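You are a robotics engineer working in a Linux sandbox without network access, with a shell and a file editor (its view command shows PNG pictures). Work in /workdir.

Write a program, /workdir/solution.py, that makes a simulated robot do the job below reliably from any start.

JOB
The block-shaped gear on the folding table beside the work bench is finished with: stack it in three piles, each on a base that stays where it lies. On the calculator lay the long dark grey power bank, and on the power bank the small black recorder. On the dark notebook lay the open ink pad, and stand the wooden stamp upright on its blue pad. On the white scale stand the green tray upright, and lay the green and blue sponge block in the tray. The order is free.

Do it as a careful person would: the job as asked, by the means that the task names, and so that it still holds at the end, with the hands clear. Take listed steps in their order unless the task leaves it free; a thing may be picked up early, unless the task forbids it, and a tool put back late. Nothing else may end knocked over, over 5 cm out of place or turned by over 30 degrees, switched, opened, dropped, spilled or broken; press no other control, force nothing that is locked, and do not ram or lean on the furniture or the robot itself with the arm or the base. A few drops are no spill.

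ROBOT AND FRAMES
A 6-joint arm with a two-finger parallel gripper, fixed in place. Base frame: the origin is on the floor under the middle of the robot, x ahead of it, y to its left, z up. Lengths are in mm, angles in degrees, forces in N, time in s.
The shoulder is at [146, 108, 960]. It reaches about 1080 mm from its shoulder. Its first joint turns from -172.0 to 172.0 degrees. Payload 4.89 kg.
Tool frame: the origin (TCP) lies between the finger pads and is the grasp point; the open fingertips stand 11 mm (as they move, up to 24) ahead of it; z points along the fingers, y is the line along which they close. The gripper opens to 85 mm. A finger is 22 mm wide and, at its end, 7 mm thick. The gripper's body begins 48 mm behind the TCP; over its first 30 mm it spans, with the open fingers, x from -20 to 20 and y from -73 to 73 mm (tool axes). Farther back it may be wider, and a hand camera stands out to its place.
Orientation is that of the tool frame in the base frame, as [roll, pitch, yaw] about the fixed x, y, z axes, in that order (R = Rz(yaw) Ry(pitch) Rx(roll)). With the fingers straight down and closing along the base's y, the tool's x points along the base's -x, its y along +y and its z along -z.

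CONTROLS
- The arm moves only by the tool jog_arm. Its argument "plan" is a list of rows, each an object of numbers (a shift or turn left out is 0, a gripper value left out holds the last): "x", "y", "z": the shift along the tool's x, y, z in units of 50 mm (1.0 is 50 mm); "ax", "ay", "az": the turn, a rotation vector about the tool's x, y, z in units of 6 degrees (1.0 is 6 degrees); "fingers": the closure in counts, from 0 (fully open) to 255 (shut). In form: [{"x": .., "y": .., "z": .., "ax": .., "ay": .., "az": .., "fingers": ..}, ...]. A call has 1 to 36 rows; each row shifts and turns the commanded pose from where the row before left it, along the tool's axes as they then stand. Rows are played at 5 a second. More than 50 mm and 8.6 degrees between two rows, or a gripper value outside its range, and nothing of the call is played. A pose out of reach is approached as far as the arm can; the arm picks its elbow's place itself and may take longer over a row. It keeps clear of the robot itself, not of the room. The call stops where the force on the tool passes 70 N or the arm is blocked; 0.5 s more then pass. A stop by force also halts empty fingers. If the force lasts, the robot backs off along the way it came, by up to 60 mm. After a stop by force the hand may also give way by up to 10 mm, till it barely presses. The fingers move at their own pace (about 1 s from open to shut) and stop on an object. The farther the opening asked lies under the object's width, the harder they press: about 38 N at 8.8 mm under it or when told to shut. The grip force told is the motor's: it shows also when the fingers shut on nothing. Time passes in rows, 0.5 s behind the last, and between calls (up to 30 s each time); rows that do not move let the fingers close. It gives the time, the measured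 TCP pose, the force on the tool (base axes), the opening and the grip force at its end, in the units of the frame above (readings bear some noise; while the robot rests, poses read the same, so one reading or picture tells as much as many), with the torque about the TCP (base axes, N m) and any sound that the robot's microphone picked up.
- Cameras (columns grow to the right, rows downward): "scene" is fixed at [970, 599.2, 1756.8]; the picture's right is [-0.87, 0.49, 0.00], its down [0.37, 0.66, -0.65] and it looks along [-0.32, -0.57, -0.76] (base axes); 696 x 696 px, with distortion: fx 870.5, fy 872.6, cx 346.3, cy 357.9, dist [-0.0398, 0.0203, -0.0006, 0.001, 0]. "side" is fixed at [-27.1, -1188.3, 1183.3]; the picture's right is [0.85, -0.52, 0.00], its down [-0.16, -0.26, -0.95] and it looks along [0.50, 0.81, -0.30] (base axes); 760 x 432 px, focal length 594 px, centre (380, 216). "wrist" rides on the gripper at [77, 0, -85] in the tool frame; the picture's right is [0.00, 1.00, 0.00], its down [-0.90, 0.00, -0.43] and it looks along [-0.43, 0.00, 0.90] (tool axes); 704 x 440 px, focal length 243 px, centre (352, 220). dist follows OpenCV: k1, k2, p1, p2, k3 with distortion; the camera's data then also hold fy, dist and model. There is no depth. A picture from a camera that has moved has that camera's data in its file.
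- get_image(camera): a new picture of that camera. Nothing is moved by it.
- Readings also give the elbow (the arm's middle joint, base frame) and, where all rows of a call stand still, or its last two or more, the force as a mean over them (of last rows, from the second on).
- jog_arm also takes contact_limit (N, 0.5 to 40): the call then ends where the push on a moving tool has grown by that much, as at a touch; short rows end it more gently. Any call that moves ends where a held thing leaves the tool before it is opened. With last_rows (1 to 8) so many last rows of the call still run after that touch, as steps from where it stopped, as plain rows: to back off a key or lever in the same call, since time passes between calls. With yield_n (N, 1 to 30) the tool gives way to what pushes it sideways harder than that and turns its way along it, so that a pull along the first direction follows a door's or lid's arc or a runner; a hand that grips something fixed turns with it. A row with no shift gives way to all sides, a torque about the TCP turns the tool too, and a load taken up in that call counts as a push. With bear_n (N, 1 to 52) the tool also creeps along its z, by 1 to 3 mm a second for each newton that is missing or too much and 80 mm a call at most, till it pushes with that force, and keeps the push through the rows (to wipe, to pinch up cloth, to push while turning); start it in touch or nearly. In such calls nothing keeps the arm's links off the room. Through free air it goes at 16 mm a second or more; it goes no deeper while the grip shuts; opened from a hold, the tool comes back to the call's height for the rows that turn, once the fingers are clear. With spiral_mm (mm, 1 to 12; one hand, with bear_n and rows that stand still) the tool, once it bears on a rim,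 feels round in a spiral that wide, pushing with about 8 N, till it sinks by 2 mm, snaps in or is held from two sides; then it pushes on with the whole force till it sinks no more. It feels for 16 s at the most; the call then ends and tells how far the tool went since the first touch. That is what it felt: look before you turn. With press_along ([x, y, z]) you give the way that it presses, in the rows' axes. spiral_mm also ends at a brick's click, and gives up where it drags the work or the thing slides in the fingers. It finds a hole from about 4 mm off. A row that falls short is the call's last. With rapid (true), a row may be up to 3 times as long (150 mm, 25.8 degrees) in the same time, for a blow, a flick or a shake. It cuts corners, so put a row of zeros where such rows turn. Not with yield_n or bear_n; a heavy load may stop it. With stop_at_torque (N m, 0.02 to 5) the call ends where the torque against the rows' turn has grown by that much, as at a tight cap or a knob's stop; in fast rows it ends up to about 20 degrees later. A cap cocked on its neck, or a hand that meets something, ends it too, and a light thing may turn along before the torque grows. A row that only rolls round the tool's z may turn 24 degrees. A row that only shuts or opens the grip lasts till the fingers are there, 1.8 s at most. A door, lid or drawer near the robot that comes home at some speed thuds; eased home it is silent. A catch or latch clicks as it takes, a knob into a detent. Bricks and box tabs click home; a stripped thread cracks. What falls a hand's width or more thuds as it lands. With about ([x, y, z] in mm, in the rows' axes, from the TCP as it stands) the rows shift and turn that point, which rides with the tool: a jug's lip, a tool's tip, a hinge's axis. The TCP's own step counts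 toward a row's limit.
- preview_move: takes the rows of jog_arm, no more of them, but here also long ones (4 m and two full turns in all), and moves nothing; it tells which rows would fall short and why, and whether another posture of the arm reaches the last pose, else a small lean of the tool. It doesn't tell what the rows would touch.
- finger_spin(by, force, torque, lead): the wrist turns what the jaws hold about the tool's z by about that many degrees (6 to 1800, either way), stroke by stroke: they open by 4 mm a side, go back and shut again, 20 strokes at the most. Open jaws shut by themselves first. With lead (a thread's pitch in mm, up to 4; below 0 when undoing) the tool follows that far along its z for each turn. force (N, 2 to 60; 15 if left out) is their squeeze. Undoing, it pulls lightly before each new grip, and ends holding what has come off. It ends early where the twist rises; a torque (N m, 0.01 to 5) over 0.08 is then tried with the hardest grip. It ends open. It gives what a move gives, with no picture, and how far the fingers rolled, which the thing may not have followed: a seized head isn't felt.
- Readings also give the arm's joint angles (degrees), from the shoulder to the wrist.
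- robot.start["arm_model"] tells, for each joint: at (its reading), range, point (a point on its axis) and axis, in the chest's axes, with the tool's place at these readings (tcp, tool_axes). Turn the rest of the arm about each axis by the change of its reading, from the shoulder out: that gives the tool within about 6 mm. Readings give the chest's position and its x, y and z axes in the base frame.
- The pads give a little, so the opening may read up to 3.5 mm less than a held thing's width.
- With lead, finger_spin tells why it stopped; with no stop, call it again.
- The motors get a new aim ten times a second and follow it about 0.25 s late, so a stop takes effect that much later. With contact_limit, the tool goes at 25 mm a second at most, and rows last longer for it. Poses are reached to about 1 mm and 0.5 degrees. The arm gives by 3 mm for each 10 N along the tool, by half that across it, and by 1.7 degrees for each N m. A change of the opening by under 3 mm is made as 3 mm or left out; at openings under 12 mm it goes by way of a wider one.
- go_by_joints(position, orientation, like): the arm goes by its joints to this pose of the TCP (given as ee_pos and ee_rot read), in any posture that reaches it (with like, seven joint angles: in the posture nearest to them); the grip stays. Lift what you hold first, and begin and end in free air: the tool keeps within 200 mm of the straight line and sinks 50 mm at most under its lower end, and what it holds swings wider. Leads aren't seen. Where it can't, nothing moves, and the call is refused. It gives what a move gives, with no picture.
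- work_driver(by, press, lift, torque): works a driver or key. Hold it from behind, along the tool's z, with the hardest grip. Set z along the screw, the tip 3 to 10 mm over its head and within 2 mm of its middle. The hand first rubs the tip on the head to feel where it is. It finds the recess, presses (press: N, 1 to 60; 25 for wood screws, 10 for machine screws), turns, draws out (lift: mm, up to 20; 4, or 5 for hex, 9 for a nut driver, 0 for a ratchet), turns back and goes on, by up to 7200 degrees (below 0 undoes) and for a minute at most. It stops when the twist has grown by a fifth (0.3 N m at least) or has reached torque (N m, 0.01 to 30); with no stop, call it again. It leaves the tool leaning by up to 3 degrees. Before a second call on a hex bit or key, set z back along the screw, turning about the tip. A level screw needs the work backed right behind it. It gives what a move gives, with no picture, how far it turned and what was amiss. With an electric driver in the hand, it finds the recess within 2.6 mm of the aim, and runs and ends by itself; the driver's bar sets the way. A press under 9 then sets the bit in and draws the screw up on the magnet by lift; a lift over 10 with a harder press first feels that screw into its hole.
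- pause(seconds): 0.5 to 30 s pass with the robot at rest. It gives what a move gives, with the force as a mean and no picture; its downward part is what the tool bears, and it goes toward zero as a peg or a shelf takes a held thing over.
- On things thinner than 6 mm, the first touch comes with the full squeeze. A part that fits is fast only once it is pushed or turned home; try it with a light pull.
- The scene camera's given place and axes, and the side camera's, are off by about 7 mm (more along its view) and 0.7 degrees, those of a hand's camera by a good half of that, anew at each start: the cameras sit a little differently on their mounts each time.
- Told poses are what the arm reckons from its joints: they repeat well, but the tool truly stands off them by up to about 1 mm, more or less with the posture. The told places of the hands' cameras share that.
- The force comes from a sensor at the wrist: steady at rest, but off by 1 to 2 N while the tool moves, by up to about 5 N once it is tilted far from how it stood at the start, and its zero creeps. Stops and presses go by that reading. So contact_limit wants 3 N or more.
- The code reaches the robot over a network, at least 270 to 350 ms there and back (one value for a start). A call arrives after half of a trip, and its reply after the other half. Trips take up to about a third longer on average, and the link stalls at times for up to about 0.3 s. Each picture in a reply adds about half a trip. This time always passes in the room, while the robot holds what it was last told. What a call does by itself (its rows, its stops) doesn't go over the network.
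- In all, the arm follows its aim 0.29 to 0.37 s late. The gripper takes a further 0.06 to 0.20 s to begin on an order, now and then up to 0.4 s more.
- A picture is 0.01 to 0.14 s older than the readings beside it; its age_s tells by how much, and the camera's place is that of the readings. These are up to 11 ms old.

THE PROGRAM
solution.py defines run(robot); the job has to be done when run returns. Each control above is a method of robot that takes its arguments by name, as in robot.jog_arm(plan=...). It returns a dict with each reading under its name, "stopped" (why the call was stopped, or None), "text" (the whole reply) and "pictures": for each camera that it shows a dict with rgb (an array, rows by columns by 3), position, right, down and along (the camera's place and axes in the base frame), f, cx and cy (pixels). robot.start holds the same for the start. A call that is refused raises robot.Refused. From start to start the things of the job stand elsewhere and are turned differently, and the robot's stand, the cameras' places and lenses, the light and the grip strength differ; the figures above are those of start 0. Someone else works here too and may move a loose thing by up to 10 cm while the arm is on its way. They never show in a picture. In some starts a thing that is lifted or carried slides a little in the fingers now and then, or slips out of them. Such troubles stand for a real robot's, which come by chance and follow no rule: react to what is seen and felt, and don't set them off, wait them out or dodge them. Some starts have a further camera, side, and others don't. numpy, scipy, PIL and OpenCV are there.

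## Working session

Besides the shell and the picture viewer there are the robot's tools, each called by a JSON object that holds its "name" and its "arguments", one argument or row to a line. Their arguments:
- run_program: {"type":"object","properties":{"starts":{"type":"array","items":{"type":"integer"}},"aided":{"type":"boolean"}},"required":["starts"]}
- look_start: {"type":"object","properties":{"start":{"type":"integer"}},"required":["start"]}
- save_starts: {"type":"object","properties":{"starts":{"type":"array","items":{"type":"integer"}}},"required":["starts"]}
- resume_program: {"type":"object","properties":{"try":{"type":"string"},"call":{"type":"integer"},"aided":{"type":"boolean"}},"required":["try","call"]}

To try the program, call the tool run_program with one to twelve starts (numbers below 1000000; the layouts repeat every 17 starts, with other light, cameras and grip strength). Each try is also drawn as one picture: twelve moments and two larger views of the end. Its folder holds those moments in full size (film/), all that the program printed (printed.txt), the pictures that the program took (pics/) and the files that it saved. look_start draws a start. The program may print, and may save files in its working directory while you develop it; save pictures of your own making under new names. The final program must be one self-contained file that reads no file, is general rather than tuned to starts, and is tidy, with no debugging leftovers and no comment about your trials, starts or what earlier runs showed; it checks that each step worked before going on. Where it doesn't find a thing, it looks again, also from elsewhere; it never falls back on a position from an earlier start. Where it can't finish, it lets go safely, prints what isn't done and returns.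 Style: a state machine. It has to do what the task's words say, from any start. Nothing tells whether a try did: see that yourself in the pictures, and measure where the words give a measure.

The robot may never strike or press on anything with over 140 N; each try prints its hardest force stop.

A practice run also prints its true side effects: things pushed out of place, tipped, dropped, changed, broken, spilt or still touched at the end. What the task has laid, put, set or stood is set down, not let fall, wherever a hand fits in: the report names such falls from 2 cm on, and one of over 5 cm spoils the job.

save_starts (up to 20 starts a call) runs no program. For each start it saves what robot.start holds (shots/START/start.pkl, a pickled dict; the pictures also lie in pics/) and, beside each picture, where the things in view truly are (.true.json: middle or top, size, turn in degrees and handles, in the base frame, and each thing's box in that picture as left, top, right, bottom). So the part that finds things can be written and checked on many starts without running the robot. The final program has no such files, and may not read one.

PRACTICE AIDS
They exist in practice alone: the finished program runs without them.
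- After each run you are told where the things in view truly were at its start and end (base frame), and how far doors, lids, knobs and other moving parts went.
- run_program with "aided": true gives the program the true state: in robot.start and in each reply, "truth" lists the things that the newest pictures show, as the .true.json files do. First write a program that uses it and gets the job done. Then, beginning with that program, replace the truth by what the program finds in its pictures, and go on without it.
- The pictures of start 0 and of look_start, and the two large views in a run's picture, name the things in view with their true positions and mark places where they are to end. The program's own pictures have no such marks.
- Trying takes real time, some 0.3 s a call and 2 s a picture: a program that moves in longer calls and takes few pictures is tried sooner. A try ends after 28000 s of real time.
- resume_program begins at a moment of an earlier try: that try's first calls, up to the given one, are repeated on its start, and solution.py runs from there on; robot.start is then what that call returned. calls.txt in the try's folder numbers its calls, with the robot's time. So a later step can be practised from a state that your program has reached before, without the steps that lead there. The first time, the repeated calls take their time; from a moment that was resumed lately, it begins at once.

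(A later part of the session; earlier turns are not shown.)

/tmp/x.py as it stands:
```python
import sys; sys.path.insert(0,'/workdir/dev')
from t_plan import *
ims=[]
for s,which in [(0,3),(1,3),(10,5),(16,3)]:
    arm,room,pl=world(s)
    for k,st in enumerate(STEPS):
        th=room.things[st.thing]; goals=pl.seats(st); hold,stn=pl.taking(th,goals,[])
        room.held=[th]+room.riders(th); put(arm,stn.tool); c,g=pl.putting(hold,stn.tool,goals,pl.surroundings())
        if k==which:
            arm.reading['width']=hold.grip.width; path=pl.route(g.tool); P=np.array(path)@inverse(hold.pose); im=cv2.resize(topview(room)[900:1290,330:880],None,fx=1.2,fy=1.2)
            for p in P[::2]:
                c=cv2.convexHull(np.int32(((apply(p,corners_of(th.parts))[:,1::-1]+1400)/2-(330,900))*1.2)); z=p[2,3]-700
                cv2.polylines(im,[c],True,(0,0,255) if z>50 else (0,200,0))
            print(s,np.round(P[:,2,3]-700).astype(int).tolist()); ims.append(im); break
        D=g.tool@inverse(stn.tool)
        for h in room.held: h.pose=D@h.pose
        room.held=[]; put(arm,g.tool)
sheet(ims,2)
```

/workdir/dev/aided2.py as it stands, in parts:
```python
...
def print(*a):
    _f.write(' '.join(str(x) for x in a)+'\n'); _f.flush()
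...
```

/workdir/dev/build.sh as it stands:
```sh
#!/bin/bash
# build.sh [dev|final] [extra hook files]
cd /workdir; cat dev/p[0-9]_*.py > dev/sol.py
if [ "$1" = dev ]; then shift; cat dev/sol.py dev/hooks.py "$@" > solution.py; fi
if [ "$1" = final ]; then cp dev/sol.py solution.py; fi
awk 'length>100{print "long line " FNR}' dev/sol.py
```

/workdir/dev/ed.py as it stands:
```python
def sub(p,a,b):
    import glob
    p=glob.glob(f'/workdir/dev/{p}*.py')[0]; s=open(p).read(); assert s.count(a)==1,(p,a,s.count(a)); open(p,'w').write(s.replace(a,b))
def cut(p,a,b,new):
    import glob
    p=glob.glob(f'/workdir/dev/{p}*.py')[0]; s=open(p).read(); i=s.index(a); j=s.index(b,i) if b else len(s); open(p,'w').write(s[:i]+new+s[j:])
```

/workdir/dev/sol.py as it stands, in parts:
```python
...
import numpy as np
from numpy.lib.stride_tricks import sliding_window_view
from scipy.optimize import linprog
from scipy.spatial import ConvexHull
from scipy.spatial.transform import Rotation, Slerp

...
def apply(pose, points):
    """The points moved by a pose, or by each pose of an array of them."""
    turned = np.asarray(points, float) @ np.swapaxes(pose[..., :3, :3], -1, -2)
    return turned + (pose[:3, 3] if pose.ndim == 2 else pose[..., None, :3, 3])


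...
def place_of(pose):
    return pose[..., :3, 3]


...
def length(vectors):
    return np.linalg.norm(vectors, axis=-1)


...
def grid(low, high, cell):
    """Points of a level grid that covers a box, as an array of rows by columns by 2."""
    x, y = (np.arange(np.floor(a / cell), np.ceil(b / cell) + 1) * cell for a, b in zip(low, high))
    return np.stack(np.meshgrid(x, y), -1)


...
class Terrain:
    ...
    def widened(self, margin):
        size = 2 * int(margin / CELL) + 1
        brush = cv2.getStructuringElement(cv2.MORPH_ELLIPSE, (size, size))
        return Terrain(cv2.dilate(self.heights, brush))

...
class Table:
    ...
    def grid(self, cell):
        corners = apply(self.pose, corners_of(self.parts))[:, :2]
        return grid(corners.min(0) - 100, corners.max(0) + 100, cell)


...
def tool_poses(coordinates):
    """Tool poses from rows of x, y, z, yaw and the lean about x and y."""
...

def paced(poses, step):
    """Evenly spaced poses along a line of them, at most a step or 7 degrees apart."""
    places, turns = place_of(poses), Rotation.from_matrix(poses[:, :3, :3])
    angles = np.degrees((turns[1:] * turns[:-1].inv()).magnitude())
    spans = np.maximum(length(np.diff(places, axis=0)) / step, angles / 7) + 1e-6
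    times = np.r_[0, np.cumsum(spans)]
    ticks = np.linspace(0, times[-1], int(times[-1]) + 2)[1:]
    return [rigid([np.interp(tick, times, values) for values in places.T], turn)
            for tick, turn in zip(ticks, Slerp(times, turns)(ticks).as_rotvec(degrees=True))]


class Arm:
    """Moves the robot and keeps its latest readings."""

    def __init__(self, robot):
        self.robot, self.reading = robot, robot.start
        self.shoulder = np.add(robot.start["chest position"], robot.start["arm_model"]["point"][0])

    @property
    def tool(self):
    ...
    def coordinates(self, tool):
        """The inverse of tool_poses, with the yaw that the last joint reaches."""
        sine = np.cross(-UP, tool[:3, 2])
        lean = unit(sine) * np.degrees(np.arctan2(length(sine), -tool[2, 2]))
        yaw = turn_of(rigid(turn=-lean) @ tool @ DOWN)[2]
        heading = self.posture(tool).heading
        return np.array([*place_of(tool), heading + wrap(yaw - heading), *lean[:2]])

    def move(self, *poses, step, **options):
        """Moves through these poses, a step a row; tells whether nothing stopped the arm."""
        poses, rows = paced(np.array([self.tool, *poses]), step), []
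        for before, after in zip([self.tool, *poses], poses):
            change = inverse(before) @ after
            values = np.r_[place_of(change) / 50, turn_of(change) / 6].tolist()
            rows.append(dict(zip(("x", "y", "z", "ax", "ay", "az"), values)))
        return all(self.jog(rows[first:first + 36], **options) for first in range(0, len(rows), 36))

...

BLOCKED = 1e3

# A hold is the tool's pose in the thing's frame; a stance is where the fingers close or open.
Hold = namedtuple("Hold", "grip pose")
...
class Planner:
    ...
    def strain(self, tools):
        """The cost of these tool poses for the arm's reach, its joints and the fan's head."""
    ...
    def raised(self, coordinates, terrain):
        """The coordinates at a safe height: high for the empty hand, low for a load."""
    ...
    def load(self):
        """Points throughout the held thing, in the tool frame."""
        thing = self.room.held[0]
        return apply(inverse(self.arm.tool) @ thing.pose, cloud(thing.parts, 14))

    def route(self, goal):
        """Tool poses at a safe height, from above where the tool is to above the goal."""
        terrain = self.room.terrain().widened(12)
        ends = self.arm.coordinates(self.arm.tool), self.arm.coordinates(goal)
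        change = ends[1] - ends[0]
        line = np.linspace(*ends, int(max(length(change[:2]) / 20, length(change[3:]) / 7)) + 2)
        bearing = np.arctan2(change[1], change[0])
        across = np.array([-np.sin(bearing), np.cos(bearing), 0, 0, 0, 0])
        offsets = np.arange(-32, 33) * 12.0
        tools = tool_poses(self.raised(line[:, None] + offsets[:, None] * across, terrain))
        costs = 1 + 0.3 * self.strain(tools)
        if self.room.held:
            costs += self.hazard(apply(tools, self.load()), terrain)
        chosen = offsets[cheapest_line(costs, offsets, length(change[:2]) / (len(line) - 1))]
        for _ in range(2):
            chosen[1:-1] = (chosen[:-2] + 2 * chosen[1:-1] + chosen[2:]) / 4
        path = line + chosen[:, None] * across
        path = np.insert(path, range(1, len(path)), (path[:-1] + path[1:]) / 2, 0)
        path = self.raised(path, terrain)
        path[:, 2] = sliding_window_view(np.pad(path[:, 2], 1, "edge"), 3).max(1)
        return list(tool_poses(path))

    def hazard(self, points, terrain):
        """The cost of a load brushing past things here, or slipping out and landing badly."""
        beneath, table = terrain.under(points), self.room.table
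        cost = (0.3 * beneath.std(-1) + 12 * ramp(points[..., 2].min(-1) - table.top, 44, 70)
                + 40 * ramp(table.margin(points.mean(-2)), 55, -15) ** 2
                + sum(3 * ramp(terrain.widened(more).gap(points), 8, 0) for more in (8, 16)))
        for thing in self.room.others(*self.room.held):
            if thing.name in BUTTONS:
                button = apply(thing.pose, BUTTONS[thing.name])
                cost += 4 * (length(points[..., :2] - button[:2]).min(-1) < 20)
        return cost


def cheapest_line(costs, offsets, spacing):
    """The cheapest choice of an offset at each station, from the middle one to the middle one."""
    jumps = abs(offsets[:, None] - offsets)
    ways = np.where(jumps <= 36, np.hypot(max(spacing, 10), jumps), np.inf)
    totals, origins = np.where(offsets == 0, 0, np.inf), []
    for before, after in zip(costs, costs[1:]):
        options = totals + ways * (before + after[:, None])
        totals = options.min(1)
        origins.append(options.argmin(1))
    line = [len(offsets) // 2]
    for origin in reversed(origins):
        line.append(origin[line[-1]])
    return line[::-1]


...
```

View /tmp/v/a.png

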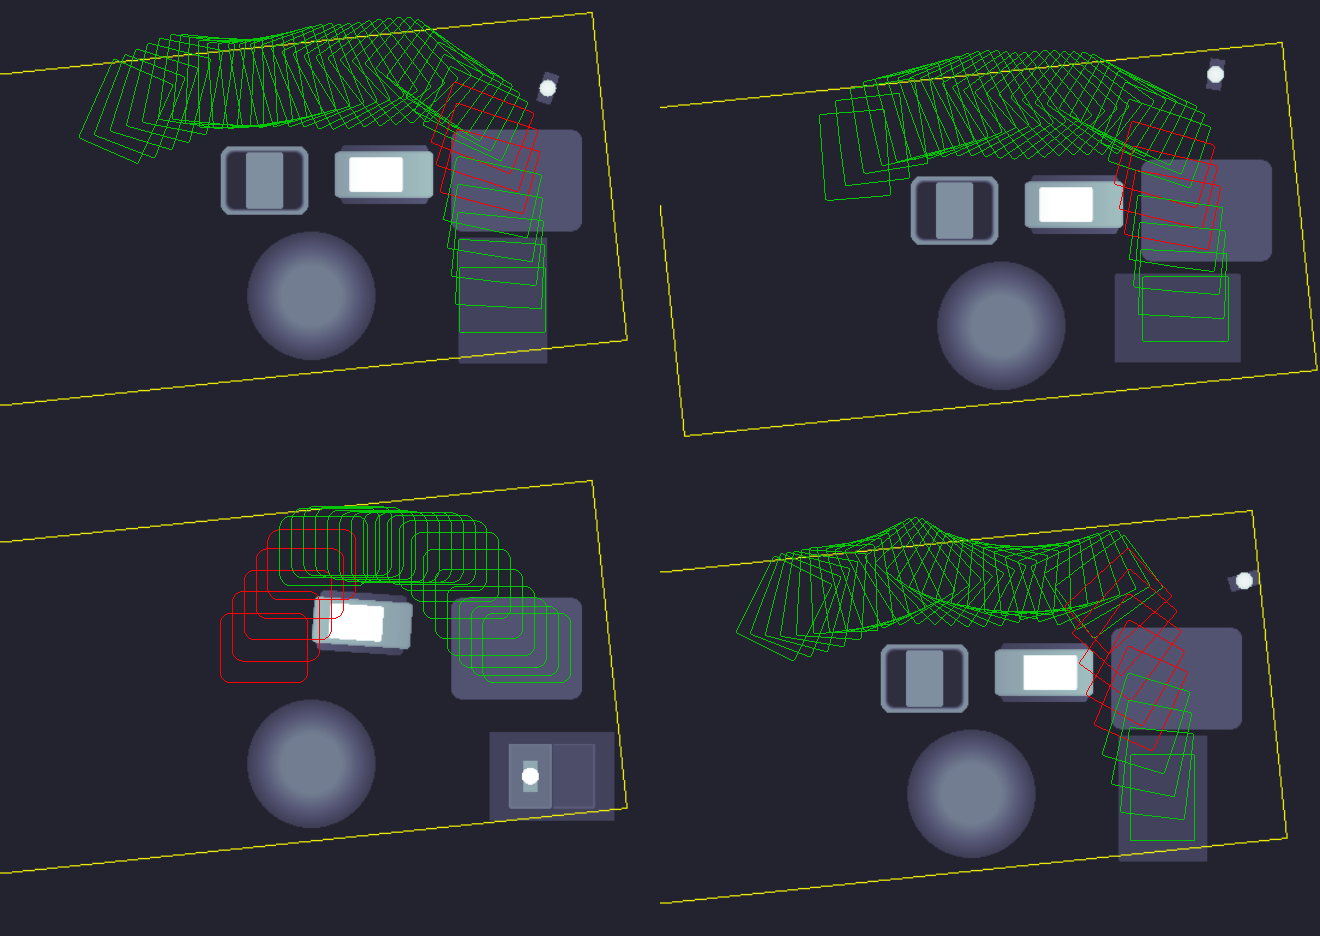

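```bash
cd /workdir/dev; python - <<'E'
from ed import *
cut('p6','    def route(self, goal):','    def hazard(self','''    def route(self, goal):
        """Tool poses at a safe height, from above where the tool is to above the goal."""
        terrain = self.room.terrain().widened(12)
        ends = np.array([self.arm.coordinates(self.arm.tool), self.arm.coordinates(goal)])
        around = grid(ends[:, :2].min(0) - 200, ends[:, :2].max(0) + 200, ROUTE_CELL).reshape(-1, 2)
        behind, ahead = (length(around - end[:2])[:, None] + 1e-6 for end in ends)
        between = (ahead * ends[0] + behind * ends[1]) / (behind + ahead)
        spots = np.vstack([ends, np.c_[around, between[:, 2:]]])
        tools = tool_poses(self.raised(spots, terrain))
        costs = 1 + 0.3 * self.strain(tools)
        if self.room.held:
            costs += self.hazard(apply(tools, self.load()), terrain)
        way = spots[cheapest_way(spots[:, :2], costs)]
        way[1:-1] = (way[:-2] + 2 * way[1:-1] + way[2:]) / 4
        steps = np.diff(way, axis=0)
        times, ticks = evenly(np.maximum(length(steps[:, :2]) / 10, length(steps[:, 3:]) / 4))
        way = self.raised(interp1d(times, way, axis=0)(ticks), terrain)
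        way[:, 2] = maximum_filter1d(way[:, 2], 3)
        return list(tool_poses(way))

''')
cut('p6','def cheapest_line(',None,'''def cheapest_way(spots, costs):
    """The indices of the cheapest chain of neighbouring spots, from the first to the second."""
    here, there = KDTree(spots).query_pairs(2.3 * ROUTE_CELL, output_type="ndarray").T
    weights = (length(spots[here] - spots[there]) + 1) * (costs[here] + costs[there])
    links = coo_matrix((weights, (here, there)), (len(spots),) * 2)
    _, onward = dijkstra(links, directed=False, indices=1, return_predecessors=True)
    way = [0]
    while way[-1] != 1:
        way.append(onward[way[-1]])
    return way


''')
sub('p6','BLOCKED = 1e3\n','BLOCKED = 1e3\nROUTE_CELL = 12.0\n')
cut('p5','def paced(poses, step):','class Arm:','''def evenly(spans):
    """The times at which these spans begin and end, and even ticks at most 1 apart."""
    times = np.r_[0, np.cumsum(spans + 1e-6)]
    return times, np.linspace(0, times[-1], int(times[-1]) + 2)


def paced(poses, step):
    """Evenly spaced poses along a line of them, at most a step or 7 degrees apart."""
    places, turns = place_of(poses), Rotation.from_matrix(poses[:, :3, :3])
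    angles = np.degrees((turns[1:] * turns[:-1].inv()).magnitude())
    times, ticks = evenly(np.maximum(length(np.diff(places, axis=0)) / step, angles / 7))
    return list(map(rigid, interp1d(times, places, axis=0)(ticks),
                    Slerp(times, turns)(ticks).as_rotvec(degrees=True)))


''')
sub('p5','''        poses, rows = paced(np.array([self.tool, *poses]), step), []
        for before, after in zip([self.tool, *poses], poses):
''','''        poses, rows = paced(np.array([self.tool, *poses]), step), []
        for before, after in zip(poses, poses[1:]):
''')
sub('p1','''from numpy.lib.stride_tricks import sliding_window_view
from scipy.optimize import linprog
from scipy.spatial import ConvexHull
''','''from scipy.interpolate import interp1d
from scipy.ndimage import maximum_filter1d
from scipy.optimize import linprog
from scipy.sparse import coo_matrix
from scipy.sparse.csgraph import dijkstra
from scipy.spatial import ConvexHull, KDTree
''')
E
cd ..; bash dev/build.sh; cd dev; python -c "import scipy; print(scipy.__version__)"; python /tmp/x.py;  python t_plan.py $(seq 0 16) > /tmp/plan_new.txt; grep -oE '^[0-9]+|z[0-9]+|[0-9.]+$' /tmp/plan_new.txt | paste - - - - - - - - | sed 's/\t/ /g'; python /tmp/x.py >/dev/null
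```

```text
1.16.1
0 [20, 20, 20, 20, 20, 20, 20, 20, 20, 20, 20, 20, 20, 20, 20, 20, 20, 20, 20, 20, 20, 20, 20, 20, 20, 20, 20, 20, 20, 20, 20, 20, 20, 20, 20, 20, 20, 20, 20, 20, 20, 20, 20, 20, 20, 20, 20, 20, 20, 20, 20, 20, 20, 20, 20, 20, 20, 20, 38, 38, 38, 38, 38, 38, 38, 38, 38, 38, 38, 38, 38, 38, 38, 38, 38, 38, 38, 38, 38, 38, 38, 38, 38, 38, 38, 38, 38, 38, 38, 38, 38, 38, 38, 38, 38, 38, 38, 32, 32, 32]
1 [20, 20, 20, 20, 20, 20, 20, 20, 20, 20, 20, 20, 20, 20, 20, 20, 20, 20, 20, 20, 20, 20, 20, 20, 20, 20, 20, 20, 20, 20, 20, 20, 20, 20, 20, 20, 20, 20, 20, 20, 20, 20, 20, 20, 20, 20, 20, 20, 20, 20, 20, 38, 38, 38, 38, 38, 38, 38, 38, 38, 38, 38, 38, 38, 38, 38, 38, 38, 38, 38, 38, 38, 38, 38, 38, 38, 38, 38, 38, 38, 38, 38, 38, 38, 38, 38, 38, 38, 38, 38, 38, 38, 32]
10 [41, 41, 26, 26, 26, 26, 26, 26, 26, 26, 26, 26, 26, 26, 26, 26, 26, 26, 26, 26, 26, 26, 26, 26, 26, 26, 26, 26, 26, 26, 26, 26, 26, 26, 26, 26, 26, 26, 26, 26, 26, 26, 26, 26, 26, 26, 26, 26, 33, 44, 44, 44, 44, 44, 44, 44, 44, 44, 44, 44, 44, 44, 44, 44, 44, 44, 44, 44, 44, 44]
16 [20, 20, 20, 20, 20, 20, 20, 20, 20, 20, 20, 20, 20, 20, 20, 20, 20, 20, 20, 20, 20, 20, 20, 20, 20, 20, 20, 20, 20, 20, 20, 20, 20, 20, 20, 20, 20, 20, 20, 20, 20, 20, 20, 20, 20, 20, 20, 20, 20, 20, 20, 20, 20, 20, 20, 20, 20, 20, 20, 20, 20, 20, 37, 38, 38, 38, 38, 38, 38, 38, 38, 38, 38, 38, 38, 38, 38, 38, 38, 38, 38, 38, 38, 38, 38, 38, 38, 38, 38, 38, 38, 38, 38, 38, 38, 38, 38, 38, 38, 32, 32]
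0 z48 z57 z50 z38 z44 z44 3.0
1 z48 z57 z48 z38 z44 z44 2.5
2 z48 z57 z52 z61 z44 z44 2.4
3 z47 z57 z56 z38 z44 z44 2.5
4 z47 z58 z52 z38 z44 z44 2.5
5 z48 z58 z49 z38 z44 z44 2.6
6 z47 z57 z51 z38 z44 z44 2.6
7 z48 z57 z51 z38 z44 z44 2.6
8 z47 z57 z50 z38 z44 z44 2.8
9 z48 z57 z48 z38 z44 z44 2.9
10 z48 z58 z51 z39 z44 z44 2.9
11 z47 z57 z49 z38 z44 z44 2.9
12 z47 z57 z53 z61 z44 z44 2.8
13 z48 z58 z48 z38 z44 z44 2.8
14 z47 z57 z55 z38 z44 z44 2.8
15 z48 z57 z51 z38 z44 z44 2.9
16 z47 z58 z48 z38 z44 z44 2.8
```

View /tmp/v/a.png

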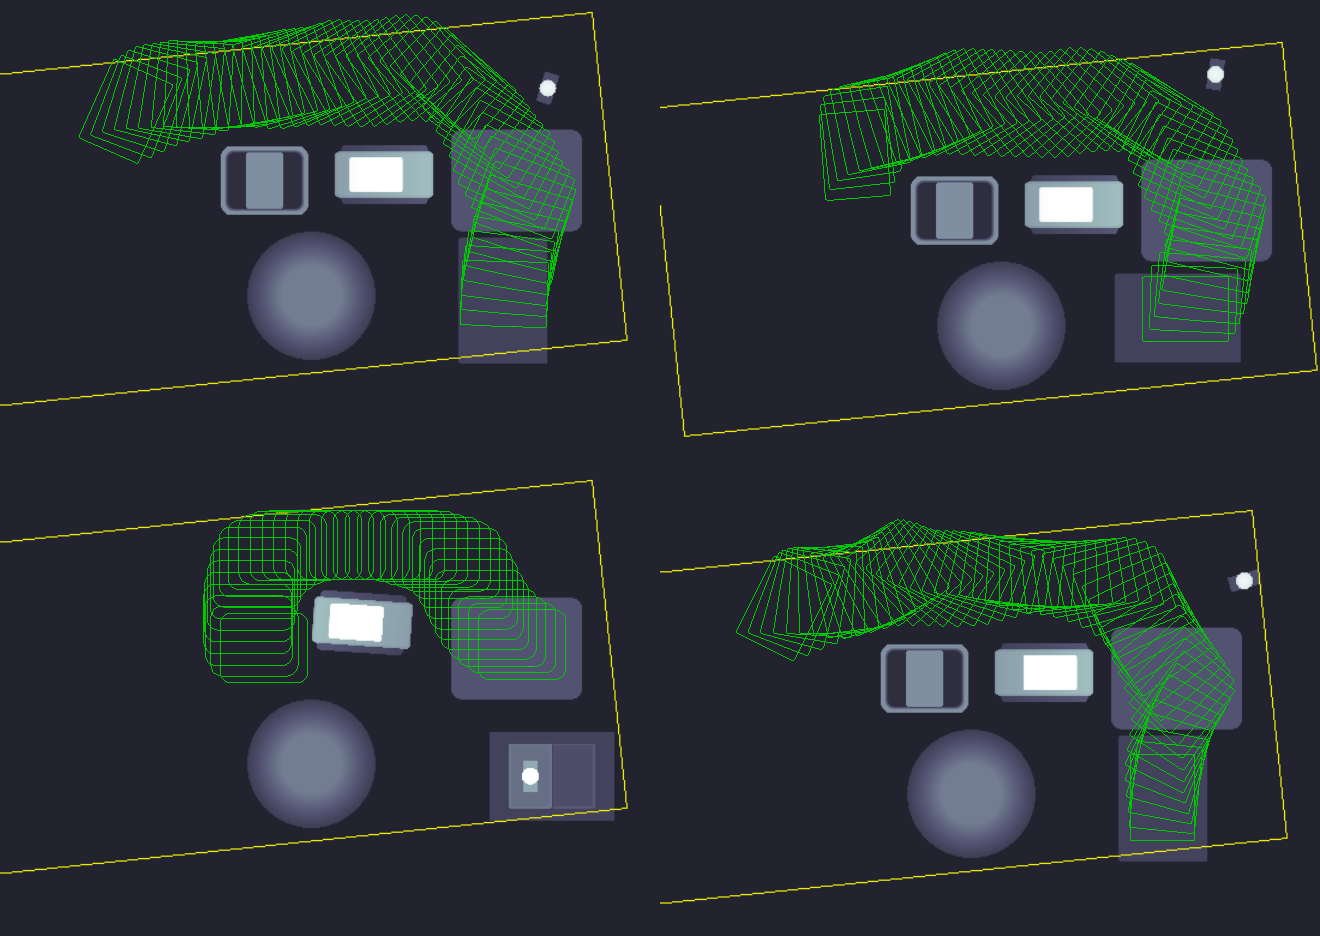

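```bash
cd /workdir/dev; cp /tmp/x.py t_routes.py; sed -i 's/for s,which in \[.*\]:/for s,which in [tuple(map(int,a.split(":"))) for a in sys.argv[1:]]:/; s/print(s,np.round.*tolist()); //' t_routes.py; python t_routes.py 2:3 12:3
```

```text
(no output)
```

View /tmp/v/a.png

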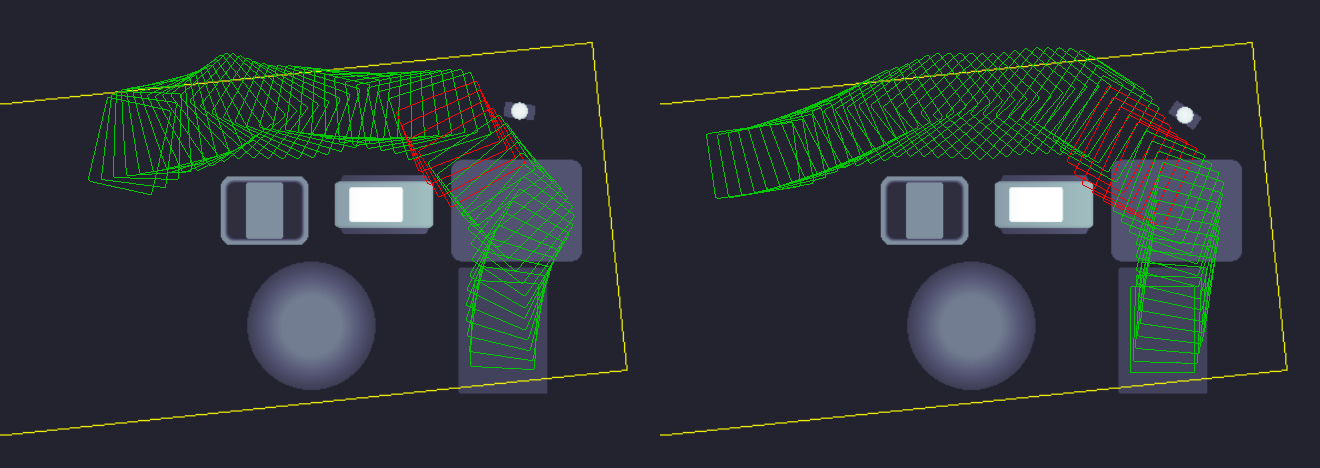

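```bash
cd /workdir; bash dev/build.sh dev
```

```text
(no output)
```

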